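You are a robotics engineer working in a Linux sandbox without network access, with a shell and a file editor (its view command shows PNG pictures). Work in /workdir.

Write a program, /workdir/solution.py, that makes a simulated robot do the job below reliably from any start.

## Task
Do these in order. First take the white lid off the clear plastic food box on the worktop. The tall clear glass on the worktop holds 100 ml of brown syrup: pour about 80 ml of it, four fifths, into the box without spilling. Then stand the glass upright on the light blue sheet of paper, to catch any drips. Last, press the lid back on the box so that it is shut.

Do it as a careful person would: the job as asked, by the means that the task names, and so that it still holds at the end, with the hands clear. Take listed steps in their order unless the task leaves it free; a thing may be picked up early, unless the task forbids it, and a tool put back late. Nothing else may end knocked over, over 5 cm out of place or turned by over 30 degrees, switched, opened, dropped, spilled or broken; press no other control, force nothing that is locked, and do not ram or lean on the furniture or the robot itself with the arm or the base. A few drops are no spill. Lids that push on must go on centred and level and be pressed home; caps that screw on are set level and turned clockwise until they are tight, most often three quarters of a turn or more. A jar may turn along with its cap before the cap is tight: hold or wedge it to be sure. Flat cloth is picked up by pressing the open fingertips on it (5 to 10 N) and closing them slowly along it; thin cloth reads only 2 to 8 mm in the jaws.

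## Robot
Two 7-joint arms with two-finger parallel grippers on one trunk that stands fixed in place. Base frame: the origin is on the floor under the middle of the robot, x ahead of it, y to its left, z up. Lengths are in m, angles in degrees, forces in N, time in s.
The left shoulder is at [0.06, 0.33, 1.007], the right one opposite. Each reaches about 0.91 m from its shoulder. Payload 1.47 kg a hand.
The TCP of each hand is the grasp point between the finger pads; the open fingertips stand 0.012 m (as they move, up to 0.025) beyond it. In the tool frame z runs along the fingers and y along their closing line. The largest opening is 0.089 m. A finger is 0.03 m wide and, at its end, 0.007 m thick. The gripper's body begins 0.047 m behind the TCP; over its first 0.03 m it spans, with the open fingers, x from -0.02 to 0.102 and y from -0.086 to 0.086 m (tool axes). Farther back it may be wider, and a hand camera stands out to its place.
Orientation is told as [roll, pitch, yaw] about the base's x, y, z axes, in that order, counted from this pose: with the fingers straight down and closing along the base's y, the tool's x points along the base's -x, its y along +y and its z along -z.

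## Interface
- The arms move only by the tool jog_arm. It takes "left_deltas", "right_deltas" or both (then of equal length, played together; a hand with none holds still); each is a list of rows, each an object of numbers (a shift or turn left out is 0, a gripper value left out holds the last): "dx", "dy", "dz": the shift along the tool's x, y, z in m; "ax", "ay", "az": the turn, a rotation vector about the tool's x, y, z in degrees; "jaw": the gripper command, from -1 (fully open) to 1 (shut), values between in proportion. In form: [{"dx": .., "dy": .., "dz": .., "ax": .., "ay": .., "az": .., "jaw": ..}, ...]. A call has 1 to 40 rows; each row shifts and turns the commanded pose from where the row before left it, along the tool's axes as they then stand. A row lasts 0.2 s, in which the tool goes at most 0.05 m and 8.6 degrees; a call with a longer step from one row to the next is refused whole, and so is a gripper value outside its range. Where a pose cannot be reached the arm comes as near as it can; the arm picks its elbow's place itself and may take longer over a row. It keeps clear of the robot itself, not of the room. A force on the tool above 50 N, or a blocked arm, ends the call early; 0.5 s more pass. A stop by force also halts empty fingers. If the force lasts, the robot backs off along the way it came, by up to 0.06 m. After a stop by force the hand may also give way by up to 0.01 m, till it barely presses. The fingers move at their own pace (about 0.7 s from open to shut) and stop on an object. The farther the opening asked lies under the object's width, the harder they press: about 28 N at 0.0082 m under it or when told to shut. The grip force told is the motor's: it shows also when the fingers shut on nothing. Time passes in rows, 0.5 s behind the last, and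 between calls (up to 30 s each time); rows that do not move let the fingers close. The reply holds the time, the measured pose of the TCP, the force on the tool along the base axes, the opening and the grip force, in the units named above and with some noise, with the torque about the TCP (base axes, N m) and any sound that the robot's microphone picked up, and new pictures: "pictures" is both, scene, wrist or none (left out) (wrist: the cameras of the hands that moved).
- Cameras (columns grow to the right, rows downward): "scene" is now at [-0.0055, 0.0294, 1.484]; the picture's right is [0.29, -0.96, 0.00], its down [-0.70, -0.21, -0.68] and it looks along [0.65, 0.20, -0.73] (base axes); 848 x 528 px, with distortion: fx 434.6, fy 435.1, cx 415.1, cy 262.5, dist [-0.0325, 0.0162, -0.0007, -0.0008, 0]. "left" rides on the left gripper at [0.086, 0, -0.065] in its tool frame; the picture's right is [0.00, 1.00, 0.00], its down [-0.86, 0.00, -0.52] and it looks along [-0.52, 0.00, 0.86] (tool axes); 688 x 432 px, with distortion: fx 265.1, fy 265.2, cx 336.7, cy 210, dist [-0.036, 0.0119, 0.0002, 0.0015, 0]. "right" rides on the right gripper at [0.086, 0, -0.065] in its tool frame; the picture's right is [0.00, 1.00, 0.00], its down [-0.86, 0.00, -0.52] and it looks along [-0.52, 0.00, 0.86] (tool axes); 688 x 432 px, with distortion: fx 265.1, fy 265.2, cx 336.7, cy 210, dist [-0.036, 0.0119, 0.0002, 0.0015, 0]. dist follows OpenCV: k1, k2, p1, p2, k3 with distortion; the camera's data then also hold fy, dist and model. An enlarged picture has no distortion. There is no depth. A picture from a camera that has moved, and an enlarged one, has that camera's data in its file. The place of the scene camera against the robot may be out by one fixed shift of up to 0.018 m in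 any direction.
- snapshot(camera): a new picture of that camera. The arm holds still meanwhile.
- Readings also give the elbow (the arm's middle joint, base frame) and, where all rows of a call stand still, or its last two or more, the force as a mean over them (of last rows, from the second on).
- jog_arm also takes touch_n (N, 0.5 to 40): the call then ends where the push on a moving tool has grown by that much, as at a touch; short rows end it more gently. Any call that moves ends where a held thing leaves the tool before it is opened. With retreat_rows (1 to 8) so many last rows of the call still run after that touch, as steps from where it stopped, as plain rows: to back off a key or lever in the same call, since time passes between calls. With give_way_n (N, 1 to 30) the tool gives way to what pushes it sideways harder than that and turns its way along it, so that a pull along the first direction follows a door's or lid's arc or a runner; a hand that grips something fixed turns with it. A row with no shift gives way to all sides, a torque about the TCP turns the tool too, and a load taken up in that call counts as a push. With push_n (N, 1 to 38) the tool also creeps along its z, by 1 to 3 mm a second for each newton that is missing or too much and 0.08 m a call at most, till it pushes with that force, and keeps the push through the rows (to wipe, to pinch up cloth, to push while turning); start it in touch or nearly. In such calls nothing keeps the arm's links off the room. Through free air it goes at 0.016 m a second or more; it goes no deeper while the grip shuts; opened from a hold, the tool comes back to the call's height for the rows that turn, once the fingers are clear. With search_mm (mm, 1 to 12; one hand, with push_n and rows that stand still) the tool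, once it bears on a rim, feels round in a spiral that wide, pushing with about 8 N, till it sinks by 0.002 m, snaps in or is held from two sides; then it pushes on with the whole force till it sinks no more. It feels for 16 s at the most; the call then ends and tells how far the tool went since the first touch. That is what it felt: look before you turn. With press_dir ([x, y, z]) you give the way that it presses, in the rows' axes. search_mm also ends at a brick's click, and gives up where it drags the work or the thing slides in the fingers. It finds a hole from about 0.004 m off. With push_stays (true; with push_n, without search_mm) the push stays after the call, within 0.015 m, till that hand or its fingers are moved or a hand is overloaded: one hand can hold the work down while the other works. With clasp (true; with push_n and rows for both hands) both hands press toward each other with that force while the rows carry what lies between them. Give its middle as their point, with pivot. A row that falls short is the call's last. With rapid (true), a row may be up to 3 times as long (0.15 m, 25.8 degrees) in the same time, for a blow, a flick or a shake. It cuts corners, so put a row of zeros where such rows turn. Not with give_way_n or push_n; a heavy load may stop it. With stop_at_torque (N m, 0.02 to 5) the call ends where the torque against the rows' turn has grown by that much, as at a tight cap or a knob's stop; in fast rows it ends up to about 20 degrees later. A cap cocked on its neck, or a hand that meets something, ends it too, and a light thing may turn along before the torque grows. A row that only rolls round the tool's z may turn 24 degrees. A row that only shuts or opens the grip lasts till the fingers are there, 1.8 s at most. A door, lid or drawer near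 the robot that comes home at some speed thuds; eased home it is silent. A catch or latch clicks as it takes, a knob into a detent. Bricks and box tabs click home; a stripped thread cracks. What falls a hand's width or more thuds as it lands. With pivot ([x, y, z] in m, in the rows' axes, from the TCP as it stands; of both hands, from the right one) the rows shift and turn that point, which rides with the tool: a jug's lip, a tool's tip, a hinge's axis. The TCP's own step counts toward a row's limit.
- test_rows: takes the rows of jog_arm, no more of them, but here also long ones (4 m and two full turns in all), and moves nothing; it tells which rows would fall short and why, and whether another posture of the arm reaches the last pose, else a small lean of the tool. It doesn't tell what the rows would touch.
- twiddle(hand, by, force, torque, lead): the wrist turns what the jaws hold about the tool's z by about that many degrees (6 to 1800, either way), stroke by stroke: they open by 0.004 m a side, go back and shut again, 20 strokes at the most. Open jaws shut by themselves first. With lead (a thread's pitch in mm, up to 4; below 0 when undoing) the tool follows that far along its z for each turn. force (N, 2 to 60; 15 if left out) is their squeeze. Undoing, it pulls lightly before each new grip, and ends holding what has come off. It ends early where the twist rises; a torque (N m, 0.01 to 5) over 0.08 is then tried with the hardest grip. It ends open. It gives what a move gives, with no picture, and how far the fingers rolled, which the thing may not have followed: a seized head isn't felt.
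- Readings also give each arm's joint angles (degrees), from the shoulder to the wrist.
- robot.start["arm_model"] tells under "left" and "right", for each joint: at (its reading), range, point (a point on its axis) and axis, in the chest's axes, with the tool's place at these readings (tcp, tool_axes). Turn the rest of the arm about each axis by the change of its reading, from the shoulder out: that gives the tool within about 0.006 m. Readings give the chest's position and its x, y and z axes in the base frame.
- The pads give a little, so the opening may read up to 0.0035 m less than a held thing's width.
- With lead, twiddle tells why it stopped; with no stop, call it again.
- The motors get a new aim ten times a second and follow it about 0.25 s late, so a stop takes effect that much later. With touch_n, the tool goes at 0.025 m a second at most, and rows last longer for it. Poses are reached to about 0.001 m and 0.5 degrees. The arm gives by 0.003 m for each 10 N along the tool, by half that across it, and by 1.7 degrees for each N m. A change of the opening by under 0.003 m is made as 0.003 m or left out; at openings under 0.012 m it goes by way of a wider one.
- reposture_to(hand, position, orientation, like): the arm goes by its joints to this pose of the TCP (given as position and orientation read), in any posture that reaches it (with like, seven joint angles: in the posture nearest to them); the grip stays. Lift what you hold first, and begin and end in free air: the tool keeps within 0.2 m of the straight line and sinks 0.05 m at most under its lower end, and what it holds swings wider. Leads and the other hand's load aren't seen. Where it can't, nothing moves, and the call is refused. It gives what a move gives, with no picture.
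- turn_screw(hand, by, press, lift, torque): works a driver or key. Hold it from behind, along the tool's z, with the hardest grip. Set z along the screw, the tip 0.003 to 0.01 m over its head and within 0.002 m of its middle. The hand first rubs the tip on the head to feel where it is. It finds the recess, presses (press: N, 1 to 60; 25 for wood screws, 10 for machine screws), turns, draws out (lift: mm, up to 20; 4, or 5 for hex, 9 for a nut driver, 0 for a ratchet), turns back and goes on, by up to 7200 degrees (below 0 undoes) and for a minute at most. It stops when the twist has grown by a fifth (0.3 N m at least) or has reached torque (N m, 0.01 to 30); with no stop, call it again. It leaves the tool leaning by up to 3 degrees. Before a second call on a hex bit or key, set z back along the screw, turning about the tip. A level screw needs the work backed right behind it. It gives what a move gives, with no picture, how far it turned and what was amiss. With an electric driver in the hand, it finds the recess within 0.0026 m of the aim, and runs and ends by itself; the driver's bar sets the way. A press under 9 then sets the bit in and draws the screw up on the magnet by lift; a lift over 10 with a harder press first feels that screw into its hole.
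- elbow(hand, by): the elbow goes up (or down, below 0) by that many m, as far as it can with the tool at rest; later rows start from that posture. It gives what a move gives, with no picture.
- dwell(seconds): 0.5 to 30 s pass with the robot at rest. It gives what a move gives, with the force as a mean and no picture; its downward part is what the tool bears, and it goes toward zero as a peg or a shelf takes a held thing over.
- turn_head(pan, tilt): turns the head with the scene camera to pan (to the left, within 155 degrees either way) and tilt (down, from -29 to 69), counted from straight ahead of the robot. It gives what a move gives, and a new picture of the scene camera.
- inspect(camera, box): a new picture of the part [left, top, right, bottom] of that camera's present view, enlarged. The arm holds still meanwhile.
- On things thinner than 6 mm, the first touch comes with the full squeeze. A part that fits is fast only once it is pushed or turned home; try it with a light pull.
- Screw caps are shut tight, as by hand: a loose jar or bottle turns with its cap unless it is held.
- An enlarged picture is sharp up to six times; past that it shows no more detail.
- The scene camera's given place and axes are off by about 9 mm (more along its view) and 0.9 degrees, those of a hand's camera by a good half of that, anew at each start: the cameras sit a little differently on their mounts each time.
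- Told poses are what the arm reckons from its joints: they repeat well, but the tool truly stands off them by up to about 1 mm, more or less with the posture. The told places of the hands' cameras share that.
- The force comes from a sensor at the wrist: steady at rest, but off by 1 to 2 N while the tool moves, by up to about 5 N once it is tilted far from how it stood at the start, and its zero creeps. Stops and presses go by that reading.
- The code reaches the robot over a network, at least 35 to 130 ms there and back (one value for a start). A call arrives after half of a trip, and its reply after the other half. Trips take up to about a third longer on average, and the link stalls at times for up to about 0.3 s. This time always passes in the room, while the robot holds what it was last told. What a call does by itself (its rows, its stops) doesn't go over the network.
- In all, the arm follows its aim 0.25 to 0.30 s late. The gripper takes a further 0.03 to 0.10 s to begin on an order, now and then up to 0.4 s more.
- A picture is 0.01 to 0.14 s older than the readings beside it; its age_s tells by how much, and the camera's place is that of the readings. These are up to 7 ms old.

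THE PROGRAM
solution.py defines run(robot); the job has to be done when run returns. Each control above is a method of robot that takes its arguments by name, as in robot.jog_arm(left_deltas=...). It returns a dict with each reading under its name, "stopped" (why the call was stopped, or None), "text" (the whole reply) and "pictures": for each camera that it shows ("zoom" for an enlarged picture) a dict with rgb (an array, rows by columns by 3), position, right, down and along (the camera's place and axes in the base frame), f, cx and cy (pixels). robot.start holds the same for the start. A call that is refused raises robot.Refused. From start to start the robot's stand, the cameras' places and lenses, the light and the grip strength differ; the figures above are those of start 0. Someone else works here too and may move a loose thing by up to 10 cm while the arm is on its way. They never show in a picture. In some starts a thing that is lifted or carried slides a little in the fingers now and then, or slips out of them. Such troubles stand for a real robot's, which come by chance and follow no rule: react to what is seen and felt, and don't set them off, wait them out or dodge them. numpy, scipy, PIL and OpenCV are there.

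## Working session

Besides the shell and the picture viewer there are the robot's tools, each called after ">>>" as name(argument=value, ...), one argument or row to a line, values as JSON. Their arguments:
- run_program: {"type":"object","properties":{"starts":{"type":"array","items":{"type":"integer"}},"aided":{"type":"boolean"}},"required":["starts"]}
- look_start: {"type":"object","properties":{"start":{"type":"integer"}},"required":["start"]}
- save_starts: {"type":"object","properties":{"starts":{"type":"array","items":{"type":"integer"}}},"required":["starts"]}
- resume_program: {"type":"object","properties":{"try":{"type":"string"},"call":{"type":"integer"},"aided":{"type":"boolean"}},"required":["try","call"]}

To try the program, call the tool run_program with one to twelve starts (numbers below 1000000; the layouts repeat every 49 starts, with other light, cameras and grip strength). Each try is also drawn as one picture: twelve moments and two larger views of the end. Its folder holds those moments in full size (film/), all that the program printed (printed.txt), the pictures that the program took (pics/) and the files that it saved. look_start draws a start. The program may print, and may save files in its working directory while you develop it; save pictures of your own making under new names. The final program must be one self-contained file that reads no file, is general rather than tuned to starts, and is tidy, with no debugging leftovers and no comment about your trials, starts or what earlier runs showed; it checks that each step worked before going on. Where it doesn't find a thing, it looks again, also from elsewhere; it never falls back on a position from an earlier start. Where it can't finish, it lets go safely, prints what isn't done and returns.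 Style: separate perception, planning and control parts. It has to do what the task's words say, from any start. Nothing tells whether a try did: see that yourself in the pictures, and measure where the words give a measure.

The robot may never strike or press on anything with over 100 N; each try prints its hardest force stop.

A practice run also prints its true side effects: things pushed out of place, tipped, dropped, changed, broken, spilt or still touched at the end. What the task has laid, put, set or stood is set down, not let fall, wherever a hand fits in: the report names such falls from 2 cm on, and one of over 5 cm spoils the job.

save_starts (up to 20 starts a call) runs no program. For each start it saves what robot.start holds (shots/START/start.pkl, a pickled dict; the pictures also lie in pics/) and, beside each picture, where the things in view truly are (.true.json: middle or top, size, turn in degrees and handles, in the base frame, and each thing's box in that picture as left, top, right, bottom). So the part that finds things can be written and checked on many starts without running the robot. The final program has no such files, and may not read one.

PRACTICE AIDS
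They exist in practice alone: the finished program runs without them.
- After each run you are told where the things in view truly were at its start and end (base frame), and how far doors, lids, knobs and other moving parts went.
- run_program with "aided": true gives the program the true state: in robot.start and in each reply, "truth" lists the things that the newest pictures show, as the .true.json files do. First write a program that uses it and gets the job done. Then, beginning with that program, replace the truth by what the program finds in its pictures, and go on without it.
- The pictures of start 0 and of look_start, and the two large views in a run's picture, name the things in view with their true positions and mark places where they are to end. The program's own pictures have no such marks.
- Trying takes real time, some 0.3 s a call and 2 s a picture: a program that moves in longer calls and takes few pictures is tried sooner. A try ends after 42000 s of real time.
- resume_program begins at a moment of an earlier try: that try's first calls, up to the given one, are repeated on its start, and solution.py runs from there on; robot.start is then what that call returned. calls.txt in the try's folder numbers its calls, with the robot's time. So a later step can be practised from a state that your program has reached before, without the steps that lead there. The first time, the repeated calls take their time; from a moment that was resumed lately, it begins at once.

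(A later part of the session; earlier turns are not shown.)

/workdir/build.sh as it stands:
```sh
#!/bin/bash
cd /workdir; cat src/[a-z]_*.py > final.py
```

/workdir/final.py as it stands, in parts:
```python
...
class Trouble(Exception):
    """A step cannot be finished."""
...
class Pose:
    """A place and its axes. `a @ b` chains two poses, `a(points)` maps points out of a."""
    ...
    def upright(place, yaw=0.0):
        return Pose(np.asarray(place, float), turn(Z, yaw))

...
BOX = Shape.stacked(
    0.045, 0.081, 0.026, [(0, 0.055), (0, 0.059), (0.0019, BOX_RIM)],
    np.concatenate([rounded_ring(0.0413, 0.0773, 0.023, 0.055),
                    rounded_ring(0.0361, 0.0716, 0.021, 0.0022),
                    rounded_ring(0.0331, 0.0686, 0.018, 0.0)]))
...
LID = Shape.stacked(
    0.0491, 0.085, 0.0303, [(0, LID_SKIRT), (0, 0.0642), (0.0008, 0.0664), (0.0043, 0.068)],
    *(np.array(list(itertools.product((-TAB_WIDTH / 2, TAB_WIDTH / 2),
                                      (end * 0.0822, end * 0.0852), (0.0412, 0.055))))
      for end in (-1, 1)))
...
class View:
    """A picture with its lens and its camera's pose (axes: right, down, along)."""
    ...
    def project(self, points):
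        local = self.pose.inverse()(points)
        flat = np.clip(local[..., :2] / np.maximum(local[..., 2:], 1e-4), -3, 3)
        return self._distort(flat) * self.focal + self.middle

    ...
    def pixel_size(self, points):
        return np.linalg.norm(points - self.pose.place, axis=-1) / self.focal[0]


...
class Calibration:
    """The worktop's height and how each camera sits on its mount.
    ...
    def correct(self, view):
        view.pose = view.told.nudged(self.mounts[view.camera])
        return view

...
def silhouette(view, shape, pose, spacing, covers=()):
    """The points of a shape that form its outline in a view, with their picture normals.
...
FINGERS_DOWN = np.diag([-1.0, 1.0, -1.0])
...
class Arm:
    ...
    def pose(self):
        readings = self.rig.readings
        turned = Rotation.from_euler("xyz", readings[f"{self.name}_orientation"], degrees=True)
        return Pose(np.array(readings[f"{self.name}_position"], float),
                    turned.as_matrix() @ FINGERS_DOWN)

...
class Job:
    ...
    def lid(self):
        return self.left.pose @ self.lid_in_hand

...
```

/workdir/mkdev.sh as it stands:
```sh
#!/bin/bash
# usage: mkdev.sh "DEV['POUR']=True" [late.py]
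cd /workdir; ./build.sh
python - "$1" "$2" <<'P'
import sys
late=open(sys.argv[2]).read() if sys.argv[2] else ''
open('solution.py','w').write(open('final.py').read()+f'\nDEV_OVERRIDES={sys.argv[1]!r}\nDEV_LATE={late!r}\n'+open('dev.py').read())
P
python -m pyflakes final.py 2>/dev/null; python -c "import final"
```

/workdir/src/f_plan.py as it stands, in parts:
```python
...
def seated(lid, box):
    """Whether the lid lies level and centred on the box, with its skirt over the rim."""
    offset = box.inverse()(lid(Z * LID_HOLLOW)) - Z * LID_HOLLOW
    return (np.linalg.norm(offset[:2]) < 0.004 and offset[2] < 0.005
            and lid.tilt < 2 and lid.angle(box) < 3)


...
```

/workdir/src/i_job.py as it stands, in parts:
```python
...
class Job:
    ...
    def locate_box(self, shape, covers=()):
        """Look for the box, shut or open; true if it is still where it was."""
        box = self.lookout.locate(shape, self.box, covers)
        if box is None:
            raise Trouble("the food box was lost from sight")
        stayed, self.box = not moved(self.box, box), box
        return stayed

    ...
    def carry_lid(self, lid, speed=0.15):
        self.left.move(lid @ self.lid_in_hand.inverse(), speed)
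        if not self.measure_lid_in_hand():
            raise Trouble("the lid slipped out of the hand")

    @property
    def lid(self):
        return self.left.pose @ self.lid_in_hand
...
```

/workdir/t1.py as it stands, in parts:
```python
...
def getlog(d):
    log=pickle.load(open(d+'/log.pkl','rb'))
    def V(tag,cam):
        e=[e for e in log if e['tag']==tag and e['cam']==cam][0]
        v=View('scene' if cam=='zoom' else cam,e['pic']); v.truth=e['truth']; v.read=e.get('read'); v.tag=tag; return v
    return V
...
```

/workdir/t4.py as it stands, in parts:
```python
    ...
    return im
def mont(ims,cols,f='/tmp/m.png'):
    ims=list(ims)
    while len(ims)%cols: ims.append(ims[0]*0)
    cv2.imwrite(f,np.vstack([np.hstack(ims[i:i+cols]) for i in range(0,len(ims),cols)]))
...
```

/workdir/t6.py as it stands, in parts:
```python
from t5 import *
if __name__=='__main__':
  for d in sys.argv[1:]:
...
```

```bash
cd /workdir && cut -c1-190 runs/024_start7/trace.txt | grep -v "^  pic" | head -150
```

```text
      TRUE food box [0.465, 0.15, 0.944] -90.0 0
      TRUE tall glass [0.62, -0.07, 0.989] -90.0 0
      TRUE craft paper [0.785, -0.07, 0.914] None None
      TRUE lid [0.465, 0.15, 0.973] -90.0 0
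    rough_worktop -> [546.1, -32.5, 913.0] 0.5s
t=1.8 survey<take_lid_off tur0 R [372.0, -121.0, 1208.0] e   F [-0.1, 0.1, 0.0] gap 0.0887 J [54, -14, -16, 91, -4, 103, -142] 
t=5.2 survey<take_lid_off rep0 R [440.0, -104.0, 1183.0] e   F [1.0, 0.1, 0.4] gap 0.0887 J [-44, -56, 42, 120, 54, 74, -33] 
t=9.0 survey<take_lid_off rep0 L [439.0, 397.0, 1183.0] e   F [-0.3, -0.1, -0.1] gap 0.0887 J [-56, -39, 19, 123, 44, 80, -67] 
    calibration 917.6 {'left': 452, 'right': 454, 'scene': 346}
    find_shape -> (P[463.8, 150.3, 917.6] y0.0 t0.0, 0.9918) 0.0s
t=13.2 take_lid_off rep0 R [463.0, -9.0, 1077.0] e   F [0.8, -0.3, -0.3] gap 0.0887 J [19, -8, -1, 127, 76, 64, -112] 
t=15.2 take_lid_off rep0 L [464.0, 350.0, 1077.0] e   F [-0.2, 0.2, -0.3] gap 0.0887 J [-23, 2, -10, 112, 51, 105, -127] 
t=16.6 take_lid_off jog1 L [464.0, 350.0, 1077.0] e [-0.3, -0.5, -0.3] 0.2 F [0.0, 0.2, -0.3] gap 0.0639 J [-23, 2, -10, 112, 51, 105, -127] 
    calibration 913.9 {'left': 886, 'right': 887, 'scene': 513}
    find_shape -> (P[464.9, 150.2, 913.9] y0.1 t0.0, 0.9919) 0.0s
    find_shape -> (P[464.6, 149.9, 913.9] y0.1 t0.0, 1.0000) 0.0s
t=19.6 stand_by_box<take_lid_off jog2 L [465.0, 286.0, 1058.0] e [0.4, 0.3, 0.1] 0.3 F [0.2, 0.2, -0.6] gap 0.0639 J [-18, -3, -6, 121, 55, 96, -126] 
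t=19.6 stand_by_box<take_lid_off jog2 R [465.0, 20.0, 1042.0] e [-0.1, -0.4, 0.2] 0.1 F [0.6, -0.6, -0.9] gap 0.0887 J [21, -3, 1, 127, 81, 59, -117] 
    find_shape -> (P[464.6, 149.8, 913.9] y0.1 t0.0, 1.0000) 0.0s
t=21.3 stand_by_box<take_lid_off jog5 L [464.0, 286.0, 958.0] e [-0.0, 0.0, -0.5] 0.1 F [-0.1, 0.1, -1.0] gap 0.0639 J [-18, 5, -6, 127, 56, 88, -138] 
t=21.3 stand_by_box<take_lid_off jog5 R [465.0, 19.0, 942.0] e [0.0, -0.4, -0.4] 0.1 F [1.1, -0.5, -0.6] gap 0.0887 J [21, 8, 2, 130, 89, 57, -133] 
    find_shape -> (P[464.6, 149.8, 913.9] y0.1 t0.0, 0.9919) 0.0s
t=27.9 grip_box_and_tab<take_lid_off jog29 R [465.0, 87.0, 943.0] e [0.1, -0.7, 1.1] 0.0 F [1.0, -0.7, -0.8] gap 0.0887 J [26, 12, 6, 124, 94, 50, -131] 
t=29.6 grip_box_and_tab<take_lid_off jog1 R [465.0, 87.0, 943.0] e [0.4, -1.0, 1.5] 0.1 F [1.1, -0.6, -0.9] gap 0.0787 J [26, 12, 6, 124, 94, 50, -131] 
    find_shape -> (P[465.1, 150.2, 913.9] y0.2 t0.0, 0.9512) 0.0s
t=30.7 grip_box_and_tab<take_lid_off jog2 L [464.0, 268.0, 958.0] e [-0.1, -0.2, -0.1] 0.2 F [-0.2, 0.1, -0.5] gap 0.0639 J [-16, 4, -4, 129, 57, 86, -137] 
t=32.2 grip_box_and_tab<take_lid_off jog4 L [465.0, 256.0, 958.0] e [0.5, -0.6, -0.2] 0.2 F [-0.2, 0.0, -0.4] gap 0.0639 J [-16, 3, -4, 130, 58, 84, -136] 
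t=33.8 grip_box_and_tab<take_lid_off jog1 L [465.0, 256.0, 958.0] e [0.1, -0.3, 0.3] 0.5 F [-0.3, 0.1, -0.4] gap 0.0499 J [-16, 3, -4, 130, 58, 84, -136] 
      TRUE lid [0.466, 0.15, 0.975] -90.0 1
t=37.0 peel_lid<take_lid_off jog13 R [465.0, 82.0, 949.0] e [0.6, -0.2, 2.9] 0.1 F [-0.7, -0.1, 4.7] gap 0.0787 J [33, 9, 5, 119, 54, 38, -92]  heard: pop
t=37.8 peel_lid<take_lid_off jog1 L [465.0, 256.0, 960.0] e [0.1, -0.4, -0.1] 0.5 F [-0.1, -0.1, -0.8] gap 0.0499 J [-16, 3, -4, 130, 58, 84, -136] 
      TRUE food box [0.465, 0.151, 0.945] -90.0 0
t=40.2 peel_lid<take_lid_off jog9 R [465.0, 87.0, 942.0] e [0.2, -1.0, 0.4] 0.3 F [1.3, 0.4, 1.9] gap 0.0787 J [25, 12, 7, 124, 93, 50, -131] 
      TRUE lid [0.465, 0.15, 1.012] -90.0 0
t=42.8 peel_lid<take_lid_off jog10 L [464.0, 256.0, 996.0] e [-0.4, -0.3, 0.2] 0.4 F [-0.2, -0.1, -1.2] gap 0.0499 J [-16, -1, -4, 128, 58, 87, -131] 
    find_pinched_lid -> (P[464.4, 149.9, 952.5] y0.3 t0.4, 0.9449) 0.0s
      TRUE lid [0.463, 0.365, 1.012] -90.0 0
t=44.8 take_lid_off jog6 L [463.0, 471.0, 997.0] e [-0.9, 0.1, 0.7] 0.2 F [-0.1, -0.1, -0.8] gap 0.0499 J [-26, 21, -21, 99, 47, 112, -142] 
      TRUE lid [0.464, 0.365, 0.974] -90.0 0
t=46.2 take_lid_off jog4 L [464.0, 471.0, 959.0] e [0.2, -0.2, 0.3] 0.1 F [0.1, 0.3, -0.6] gap 0.0499 J [-26, 24, -20, 102, 47, 108, -146] 
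t=47.2 take_lid_off jog1 R [465.0, 88.0, 942.0] e [0.1, 0.1, 0.6] 0.2 F [0.8, -0.7, -0.6] gap 0.0887 J [25, 13, 7, 124, 94, 50, -131] 
t=48.6 take_lid_off jog4 R [466.0, 8.0, 943.0] e [0.0, -0.6, 1.3] 0.2 F [0.4, -0.6, -0.7] gap 0.0887 J [18, 7, 2, 131, 87, 59, -132] 
t=50.0 take_lid_off jog4 R [466.0, -10.0, 1075.0] e [-0.0, -0.6, 0.9] 0.2 F [0.8, -0.6, -0.6] gap 0.0887 J [16, -7, 1, 127, 76, 64, -112] 
t=51.5 pour_syrup jog4 R [466.0, -10.0, 1184.0] e [0.7, -0.4, 0.4] 0.2 F [0.8, -0.9, -0.7] gap 0.0887 J [16, -11, 1, 116, 69, 70, -97] 
    find_syrup -> [619.1, -69.7, 913.9] 0.0s
t=55.9 pick_up_glass<pour_syrup rep0 R [557.0, -177.0, 1186.0] e   F [1.6, -0.7, 0.6] gap 0.0887 J [-19, -17, 15, 122, 77, 62, 83] 
t=57.7 grip_glass<pick_up_glass jog6 R [557.0, -176.0, 1006.0] e [-0.0, 0.6, -0.2] 0.3 F [1.7, -0.6, 0.4] gap 0.0887 J [-16, -5, 15, 136, 92, 55, 54] 
    sight_glass -> (P[619.2, -68.2, 913.5] y60.0 t0.0, 0.0394) 0.0s
t=58.9 grip_glass<pick_up_glass jog2 R [577.0, -141.0, 1006.0] e [-0.0, -0.2, 0.4] 0.2 F [1.6, -0.3, 0.6] gap 0.0887 J [-12, -1, 18, 131, 95, 49, 56] 
    sight_glass -> (P[619.1, -69.0, 913.9] y60.0 t0.0, 0.0391) 0.0s
t=60.0 grip_glass<pick_up_glass jog2 R [587.0, -125.0, 1006.0] e [-0.0, -0.2, -0.0] 0.3 F [1.9, -0.4, 0.3] gap 0.0887 J [-11, 1, 19, 129, 96, 47, 56] 
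t=61.8 grip_glass<pick_up_glass jog6 R [618.0, -72.0, 1006.0] e [0.4, 0.4, 0.1] 0.3 F [1.5, -0.4, 0.8] gap 0.0887 J [-6, 9, 23, 120, 98, 39, 56] 
t=63.5 grip_glass<pick_up_glass jog1 R [618.0, -73.0, 1006.0] e [0.4, -0.5, 0.0] 0.1 F [2.2, -0.4, 0.5] gap 0.0617 J [-7, 9, 23, 120, 98, 39, 56] 
      TRUE tall glass [0.62, -0.07, 1.02] -90.0 0
t=65.0 grip_glass<pick_up_glass jog4 R [617.0, -72.0, 1037.0] e [0.1, -0.1, 0.6] 0.2 F [1.7, -0.5, -3.7] gap 0.0617 J [-6, 6, 22, 119, 95, 39, 62] 
    sight_glass -> (P[618.9, -69.0, 944.7] y59.9 t0.1, 0.0389) 0.0s
    find_shape -> (P[465.0, 150.6, 913.9] y0.5 t0.0, 1.0000) 0.0s
      TRUE tall glass [0.62, -0.07, 1.065] -90.0 0
t=66.4 carry_glass<bring_glass_over_box jog3 R [618.0, -73.0, 1082.0] e [0.3, -0.3, -0.0] 0.1 F [1.5, -0.6, -4.0] gap 0.0617 J [-7, 2, 22, 117, 89, 40, 70] 
      TRUE tall glass [0.507, 0.126, 1.064] -80.0 0
t=69.4 carry_glass<bring_glass_over_box jog12 R [505.0, 122.0, 1081.0] e [0.2, 0.1, -0.5] 0.4 F [1.6, -0.4, -4.4] gap 0.0617 J [8, 4, 35, 115, 97, 24, 69] 
    find_shape -> (P[465.1, 150.9, 913.9] y0.5 t0.0, 0.9194) 0.0s
    test_rows every row is in reach
    sight_glass -> (P[506.1, 125.8, 989.4] y69.7 t0.2, 0.0385) 0.0s
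      TRUE tall glass [0.601, -0.169, 1.063] -104.0 1
t=73.5 carry_glass<look_for_paper jog16 R [598.0, -172.0, 1086.0] e [1.0, 0.5, -0.3] 0.3 F [2.2, -0.2, -3.5] gap 0.0608 J [-8, -9, 13, 128, 91, 42, 70] 
    find_paper -> ([785.2, -69.3, 913.9], 0.9497) 0.0s
    find_paper -> ([783.9, -69.9, 913.9], 0.9938) 0.0s
      TRUE tall glass [0.786, -0.07, 1.014] -104.0 1
t=76.5 carry_glass<stand_glass_on_paper jog11 R [783.0, -72.0, 1037.0] e [1.0, 1.1, 1.0] 0.4 F [1.8, -0.5, -2.6] gap 0.0608 J [0, 33, 20, 84, 80, 26, 76] 
    find_paper -> ([784.8, -69.4, 913.9], 0.9545) 0.0s
    find_paper -> ([785.4, -47.9, 913.9], 0.6059) 0.0s
    sight_glass -> (P[786.2, -67.9, 937.4] y50.3 t0.2, 0.0386) 0.0s
      TRUE tall glass [0.787, -0.069, 1.002] -104.0 1
t=77.7 carry_glass<set_glass_down jog1 R [784.0, -71.0, 1026.0] e [0.4, 0.7, 0.4] 0.1 F [2.2, -0.4, -3.1] gap 0.0608 J [0, 34, 21, 84, 82, 25, 74] 
      TRUE tall glass [0.787, -0.069, 0.99] -104.0 1
t=80.0 set_glass_down<stand_glass_on_paper jog12 R [784.0, -71.0, 1013.0] e [0.5, 1.0, 14.8] 0.0 F [2.1, -0.2, -0.9] gap 0.0608 J [0, 35, 21, 85, 83, 25, 72] stopped in row 9 (right hand): t
      TRUE tall glass [0.788, -0.068, 0.989] -104.0 0
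t=81.2 set_glass_down<stand_glass_on_paper jog1 R [784.0, -71.0, 1013.0] e [0.0, 0.0, 0.1] 0.0 F [1.9, -0.3, 0.8] gap 0.0887 J [0, 35, 21, 85, 83, 25, 72] 
t=83.0 set_glass_down<stand_glass_on_paper jog6 R [719.0, -149.0, 1013.0] e [-0.5, -0.6, -0.5] 0.1 F [1.9, -0.2, 0.7] gap 0.0887 J [-11, 20, 22, 105, 92, 34, 62] 
    find_paper -> ([785.1, -69.4, 913.9], 0.9463) 0.0s
    find_paper -> ([784.0, -69.9, 913.9], 0.9941) 0.0s
    sight_glass -> (P[787.4, -65.9, 914.3] y50.3 t0.0, 0.0390) 0.0s
t=85.5 stand_glass_on_paper jog4 R [680.0, -208.0, 1133.0] e [0.4, -0.0, -0.2] 0.1 F [2.0, -0.2, 0.6] gap 0.0887 J [-17, 4, 17, 108, 79, 46, 80] 
      TRUE lid [0.463, 0.364, 1.017] -90.0 0
t=86.8 carry_lid<lay_lid_on jog3 L [463.0, 470.0, 1002.0] e [-0.6, -0.7, 0.7] 0.0 F [-0.2, 0.2, -0.5] gap 0.0499 J [-27, 21, -20, 99, 47, 112, -142] 
    find_pinched_lid -> (P[462.8, 364.8, 957.1] y0.0 t0.1, 0.9291) 0.0s
    find_shape -> (P[465.0, 150.9, 913.9] y0.5 t0.0, 0.9516) 0.0s
      TRUE lid [0.461, 0.162, 1.022] -89.0 11
t=89.2 carry_lid<lay_lid_on jog7 L [461.0, 265.0, 992.0] e [0.2, -0.6, -0.9] 0.3 F [0.1, 0.3, -1.0] gap 0.0499 J [-14, 2, -10, 131, 64, 91, -144] 
    find_pinched_lid -> (P[467.5, 153.8, 964.0] y1.2 t11.1, 0.9531) 0.0s
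    find_shape -> (P[464.9, 150.7, 913.9] y0.5 t0.0, 0.9444) 0.0s
t=90.3 lay_lid_on<shut_box jog1 L [462.0, 265.0, 992.0] e [0.3, -0.4, -0.5] 0.2 F [-0.1, 0.2, -0.8] gap 0.0499 J [-14, 2, -10, 131, 64, 92, -144] 
      TRUE lid [0.472, 0.144, 0.976] -90.0 0
      TRUE food box [0.472, 0.144, 0.944] -90.0 0
t=96.1 lay_lid_on<shut_box jog26 L [471.0, 250.0, 962.0] e [0.3, 0.9, 0.4] 0.3 F [-0.2, 0.1, -0.6] gap 0.0499 J [-11, 3, -7, 130, 59, 83, -135] 
    find_pinched_lid -> (P[471.2, 144.4, 917.0] y0.4 t0.2, 0.8730) 0.0s
    find_shape -> (P[471.3, 144.4, 913.9] y0.3 t0.0, 0.9184) 0.0s
    seated -> True 0.0s
t=97.3 lay_lid_on<shut_box jog1 L [471.0, 250.0, 962.0] e [0.3, 0.9, 0.5] 0.3 F [0.0, 0.0, -0.4] gap 0.0639 J [-11, 3, -7, 130, 59, 83, -135] 
t=98.8 lay_lid_on<shut_box jog4 L [471.0, 300.0, 961.0] e [-0.1, 1.3, 0.2] 0.3 F [0.0, 0.1, -0.2] gap 0.0639 J [-15, 6, -10, 125, 55, 89, -137] 
    seated -> True 0.0s
t=100.4 shut_box jog4 L [471.0, 385.0, 1073.0] e [0.7, 0.2, -0.6] 0.3 F [0.2, 0.3, -0.6] gap 0.0639 J [-21, 7, -16, 106, 50, 108, -130] 
t=102.6 press_lid_home<shut_box jog1 R [679.0, -210.0, 1133.0] e [-0.4, -1.5, -0.1] 0.1 F [1.8, -0.2, 1.0] gap 0.0 J [-17, 4, 17, 108, 79, 46, 80] 
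t=105.8 press_lid_home<shut_box rep0 R [471.0, 84.0, 1122.0] e   F [0.0, 0.0, 0.2] gap 0.0 J [44, 27, 3, 56, -1, 98, -44] 
    find_shape -> (P[472.6, 144.5, 913.9] y0.4 t0.0, 0.9841) 0.0s
t=107.2 press_lid_home<shut_box jog3 R [472.0, 145.0, 1043.0] e [-0.7, 0.2, 1.0] 0.2 F [0.2, 0.1, 0.6] gap 0.0 J [47, 34, 4, 57, -2, 88, -40] 
    find_shape -> (P[472.5, 144.7, 913.9] y0.4 t0.0, 0.9603) 0.0s
t=108.4 press_lid_home<shut_box jog2 R [472.0, 144.0, 1012.0] e [-0.0, -0.4, -0.0] 0.0 F [0.2, 0.1, 0.6] gap 0.0 J [46, 33, 4, 64, -2, 83, -40] 
t=110.1 press_lid_home<shut_box jog8 R [472.0, 144.0, 1004.0] e [-0.1, -0.5, 9.7] 0.1 F [0.4, -0.1, 0.5] gap 0.0 J [46, 33, 4, 66, -2, 81, -40] stopped in row 5 (right hand): the force on th
t=112.3 press_lid_home<shut_box jog8 R [473.0, 145.0, 1004.0] e [0.2, 0.4, -0.4] 0.4 F [-3.0, -3.9, 12.8] gap 0.0 J [46, 32, 4, 67, -2, 81, -40] 
t=114.5 press_lid_home<shut_box jog8 R [472.0, 145.0, 1003.0] e [0.0, 0.8, -1.1] 0.8 F [-5.4, -6.7, 23.7] gap 0.0 J [46, 32, 4, 67, -2, 80, -40] 
t=116.7 press_lid_home<shut_box jog8 R [472.0, 145.0, 1002.0] e [-0.2, 0.7, -2.0] 1.1 F [-7.1, -7.5, 32.0] gap 0.0 J [46, 32, 4, 68, -3, 79, -40]  heard: snap
t=118.3 press_lid_home<shut_box jog5 R [473.0, 145.0, 1076.0] e [0.4, 0.4, 71.9] 0.2 F [0.2, 0.0, 0.2] gap 0.0 J [47, 38, 5, 45, -3, 97, -40] 
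t=120.3 press_lid_home<shut_box jog6 R [473.0, -55.0, 1096.0] e [0.4, 0.2, 0.6] 0.0 F [-0.1, -0.1, 0.5] gap 0.0 J [32, 4, 1, 91, 0, 85, -56] 
real 187
```

```bash
cd /workdir && cut -c1-190 runs/024_start31/trace.txt | tail -48; grep -n "test_rows\|calibration" runs/024_start31/trace.txt
```

```text
  pic 32 zoom locate<locate_box
    find_shape -> (P[415.0, 100.5, 913.9] y0.1 t0.0, 0.9032) 0.0s
      TRUE lid [0.411, 0.112, 1.022] -90.0 11
t=85.3 carry_lid<lay_lid_on jog7 L [412.0, 214.0, 992.0] e [-0.1, -0.8, -0.6] 0.2 F [-0.1, 1.0, -1.3] gap 0.0499 J [-20, -9, 1, 144, 66, 88, -144] 
  pic 33 left held_lid<measure_lid_in_hand
    find_pinched_lid -> (P[417.3, 103.5, 964.6] y0.6 t11.2, 0.9533) 0.0s
  pic 34 zoom locate<locate_box
    find_shape -> (P[414.8, 100.1, 913.9] y0.1 t0.0, 0.9437) 0.0s
      TRUE lid [0.41, 0.113, 1.023] -90.0 11
t=86.2 lay_lid_on<shut_box jog1 L [411.0, 215.0, 992.0] e [-0.5, 0.2, -0.2] 0.2 F [-0.2, 0.4, -1.3] gap 0.0499 J [-20, -10, 1, 144, 66, 88, -144] 
      TRUE lid [0.421, 0.093, 0.976] -90.0 0
      TRUE food box [0.421, 0.093, 0.944] -90.0 0
t=92.0 lay_lid_on<shut_box jog26 L [422.0, 199.0, 961.0] e [0.3, 0.9, 0.0] 0.2 F [0.4, 0.8, -1.5] gap 0.0499 J [-17, -8, 5, 142, 63, 79, -134] 
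  pic 35 left held_lid<measure_lid_in_hand
    find_pinched_lid -> (P[421.1, 93.4, 916.8] y0.1 t0.4, 0.9600) 0.0s
  pic 36 zoom locate<locate_box
    find_shape -> (P[420.6, 97.9, 913.9] y0.1 t0.0, 0.9130) 0.0s
    seated -> False 0.0s
      TRUE lid [0.422, 0.094, 1.017] -90.0 0
t=93.4 carry_lid<lay_lid_on jog3 L [422.0, 199.0, 1002.0] e [0.1, -0.0, 1.0] 0.1 F [-0.1, 0.5, -1.3] gap 0.0499 J [-17, -12, 4, 140, 61, 83, -129] 
  pic 37 left held_lid<measure_lid_in_hand
    find_pinched_lid -> (P[421.7, 93.7, 957.7] y0.1 t0.4, 0.8800) 0.0s
  pic 38 zoom locate<locate_box
    find_shape -> (P[420.7, 93.6, 913.9] y0.0 t0.0, 0.9697) 0.0s
      TRUE lid [0.416, 0.107, 1.024] -90.0 11
t=94.6 carry_lid<lay_lid_on jog2 L [417.0, 209.0, 993.0] e [-0.4, 1.1, 0.4] 0.4 F [-0.1, 0.7, -1.2] gap 0.0499 J [-18, -10, 0, 144, 67, 86, -143] 
  pic 39 left held_lid<measure_lid_in_hand
    find_pinched_lid -> (P[423.6, 98.3, 965.6] y1.0 t11.5, 0.9533) 0.0s
  pic 40 zoom locate<locate_box
    find_shape -> (P[420.7, 93.6, 913.9] y0.0 t0.0, 0.8767) 0.2s
      TRUE lid [0.416, 0.107, 1.022] -90.0 11
t=95.7 lay_lid_on<shut_box jog1 L [418.0, 209.0, 992.0] e [0.5, 0.4, -0.3] 0.3 F [-0.3, 0.9, -1.5] gap 0.0499 J [-18, -9, 0, 143, 67, 86, -143] 
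      TRUE lid [0.427, 0.086, 0.975] -90.0 0
      TRUE food box [0.427, 0.086, 0.944] -90.0 0
t=101.5 lay_lid_on<shut_box jog26 L [427.0, 192.0, 961.0] e [-0.2, 0.2, 0.0] 0.2 F [-0.6, 0.8, -0.8] gap 0.0499 J [-15, -8, 5, 141, 63, 78, -133] 
  pic 41 left held_lid<measure_lid_in_hand
    find_pinched_lid -> (P[426.7, 86.9, 916.2] y0.1 t0.4, 0.9533) 0.0s
  pic 42 zoom locate<locate_box
    find_shape -> (P[426.5, 90.2, 913.9] y-0.2 t0.0, 0.9565) 0.0s
    seated -> True 0.0s
t=102.6 lay_lid_on<shut_box jog1 L [427.0, 192.0, 961.0] e [-0.2, 0.2, 0.0] 0.2 F [-0.5, 0.7, -0.5] gap 0.064 J [-15, -8, 5, 141, 63, 78, -133] 
t=104.0 lay_lid_on<shut_box jog4 L [428.0, 242.0, 962.0] e [0.4, 0.2, 0.2] 0.3 F [0.0, 0.7, -0.8] gap 0.064 J [-18, -5, 0, 138, 57, 83, -135] 
  pic 43 zoom resting_lid<lay_lid_on
  pic 44 left resting_lid<lay_lid_on
    seated -> False 0.0s
t=106.0 raise_hands<let_go_safely jog6 L [427.0, 242.0, 1062.0] e [-0.6, 0.6, 0.1] 0.2 F [0.2, 0.5, -0.6] gap 0.064 J [-18, -14, -1, 131, 56, 92, -123] 
t=106.0 raise_hands<let_go_safely jog6 R [627.0, -260.0, 1226.0] e [-0.1, -0.6, 0.2] 0.1 F [-1.4, 3.8, 4.6] gap 0.0888 J [-7, -7, -2, 108, 70, 57, 91] 
real 171
16:    calibration 912.6 {'left': 438, 'right': 439, 'scene': 317}
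25:    calibration 913.9 {'left': 886, 'right': 878, 'scene': 504}
85:    test_rows every row is in reach
```

```bash
cd /workdir && cat > L.py <<'E'
import sys,pickle,time
from final import *
np.set_printoptions(precision=2,suppress=True,linewidth=160)
def load(d):
    log=pickle.load(open(('runs/'+d if not d.startswith('runs') else d)+'/log.pkl','rb'))
    def V(i):
        e=log[i]; p=dict(e['pic']); p['rgb']=cv2.imdecode(p['png'],1)
        v=View('scene' if e['cam']=='zoom' else e['cam'],p); v.e=e; v.truth=e['truth']
        if e['cal']:
            c=Calibration(e['cal'][0]); c.mounts=e['cal'][1]; c.correct(v); v.h=c.height
        return v
    V.log=log
    return V
def hand(v,h):
    r=v.e['read']; return Pose(np.array(r[h+'_position']),Rotation.from_euler('xyz',r[h+'_orientation'],degrees=True).as_matrix()@FINGERS_DOWN)
def tile(v,W=520,label=''):
    im=cv2.resize(v.rgb[...,::-1],(W,int(W*.625)),interpolation=cv2.INTER_AREA).copy(); cv2.putText(im,label,(4,16),0,.5,(0,0,255),1); return im
def dots(v,pts,W=520,label=''):
    im=tile(v,W,label); k=W/v.rgb.shape[1]
    for q in (v.project(pts)+.5)*k-.5: cv2.circle(im,tuple(np.round(q*16).astype(int)),12,(0,0,255),-1,cv2.LINE_AA,4)
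    return im
def outline(v,shape,pose,covers=()):
    return pose(silhouette(v,shape,pose,max(4,.004/v.pixel_size(pose.place)),covers)[0])
def mont(ims,cols,f='/tmp/m.png'):
    ims=list(ims)
    while len(ims)%cols: ims.append(ims[0]*0)
    cv2.imwrite(f,np.vstack([np.hstack(ims[i:i+cols]) for i in range(0,len(ims),cols)]))
if __name__=='__main__':
    cols,W=int(sys.argv[1]),int(sys.argv[2]); ims=[]
    for a in sys.argv[3:]:
        if '_' in a: V=load(a); d=a
        else: ims.append(tile(V(int(a)),W,f'{d} {a}'))
    mont(ims,cols)
E
python - <<'E'
from L import *
V=load('024_start31'); v=V(36); lid=Pose.upright([.4211,.0934,.9168])
ims=[dots(v,outline(v,BOX,Pose.upright([.4206,y,.9139]),[lid(LID.parts[0])]),640) for y in(.0979,.0934)]
V=load('024_start7'); ims+=[tile(V(i),640,V.log[i]['where']) for i in range(len(V.log)) if V.log[i]['where'].startswith('measure_glass')][:2]
mont(ims,2)
E
```

```text
(no output)
```

View /tmp/m.png

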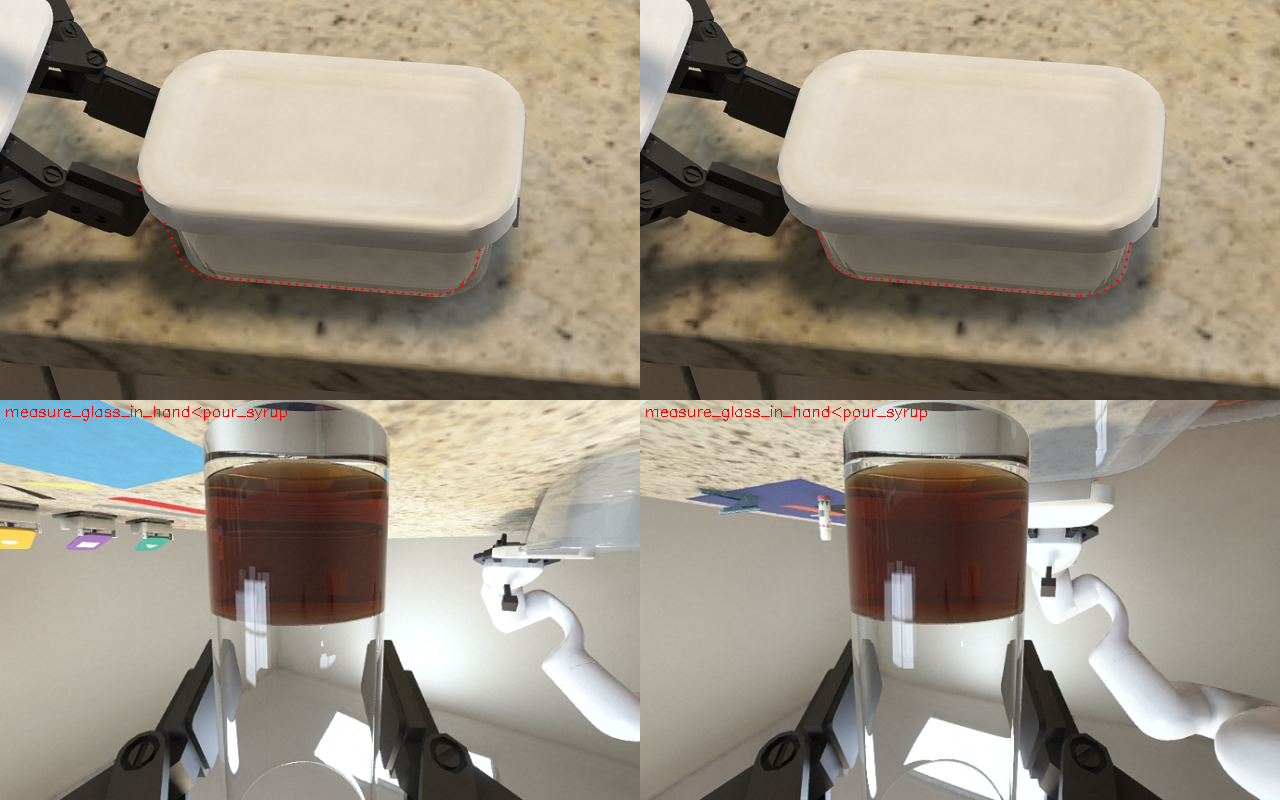

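```bash
cd /workdir && python - <<'E'
s=open('src/i_job.py').read()
s=s.replace('''            raise Trouble("the lid slipped out of the hand")
        self.locate_box(BOX, [self.lid(LID.parts[0])])
        if not seated''','''            raise Trouble("the lid slipped out of the hand")
        self.box = self.lid
        self.locate_box(BOX, [self.lid(LID.parts[0])])
        if not seated''')
open('src/i_job.py','w').write(s)
s=open('src/f_plan.py').read()
s=s.replace("np.linalg.norm(offset[:2]) < 0.004 and","np.linalg.norm(offset[:2]) < 0.008 and")
open('src/f_plan.py','w').write(s)
E
./mkdev.sh ""; cat > sum.sh <<'E'
#!/bin/bash
for d in "$@"; do echo "== $d: $(cat $d/printed.txt | tr '\n' ' ' | cut -c1-200) $(tail -1 $d/trace.txt)"; done
E
chmod +x sum.sh
```

```text
(no output)
```

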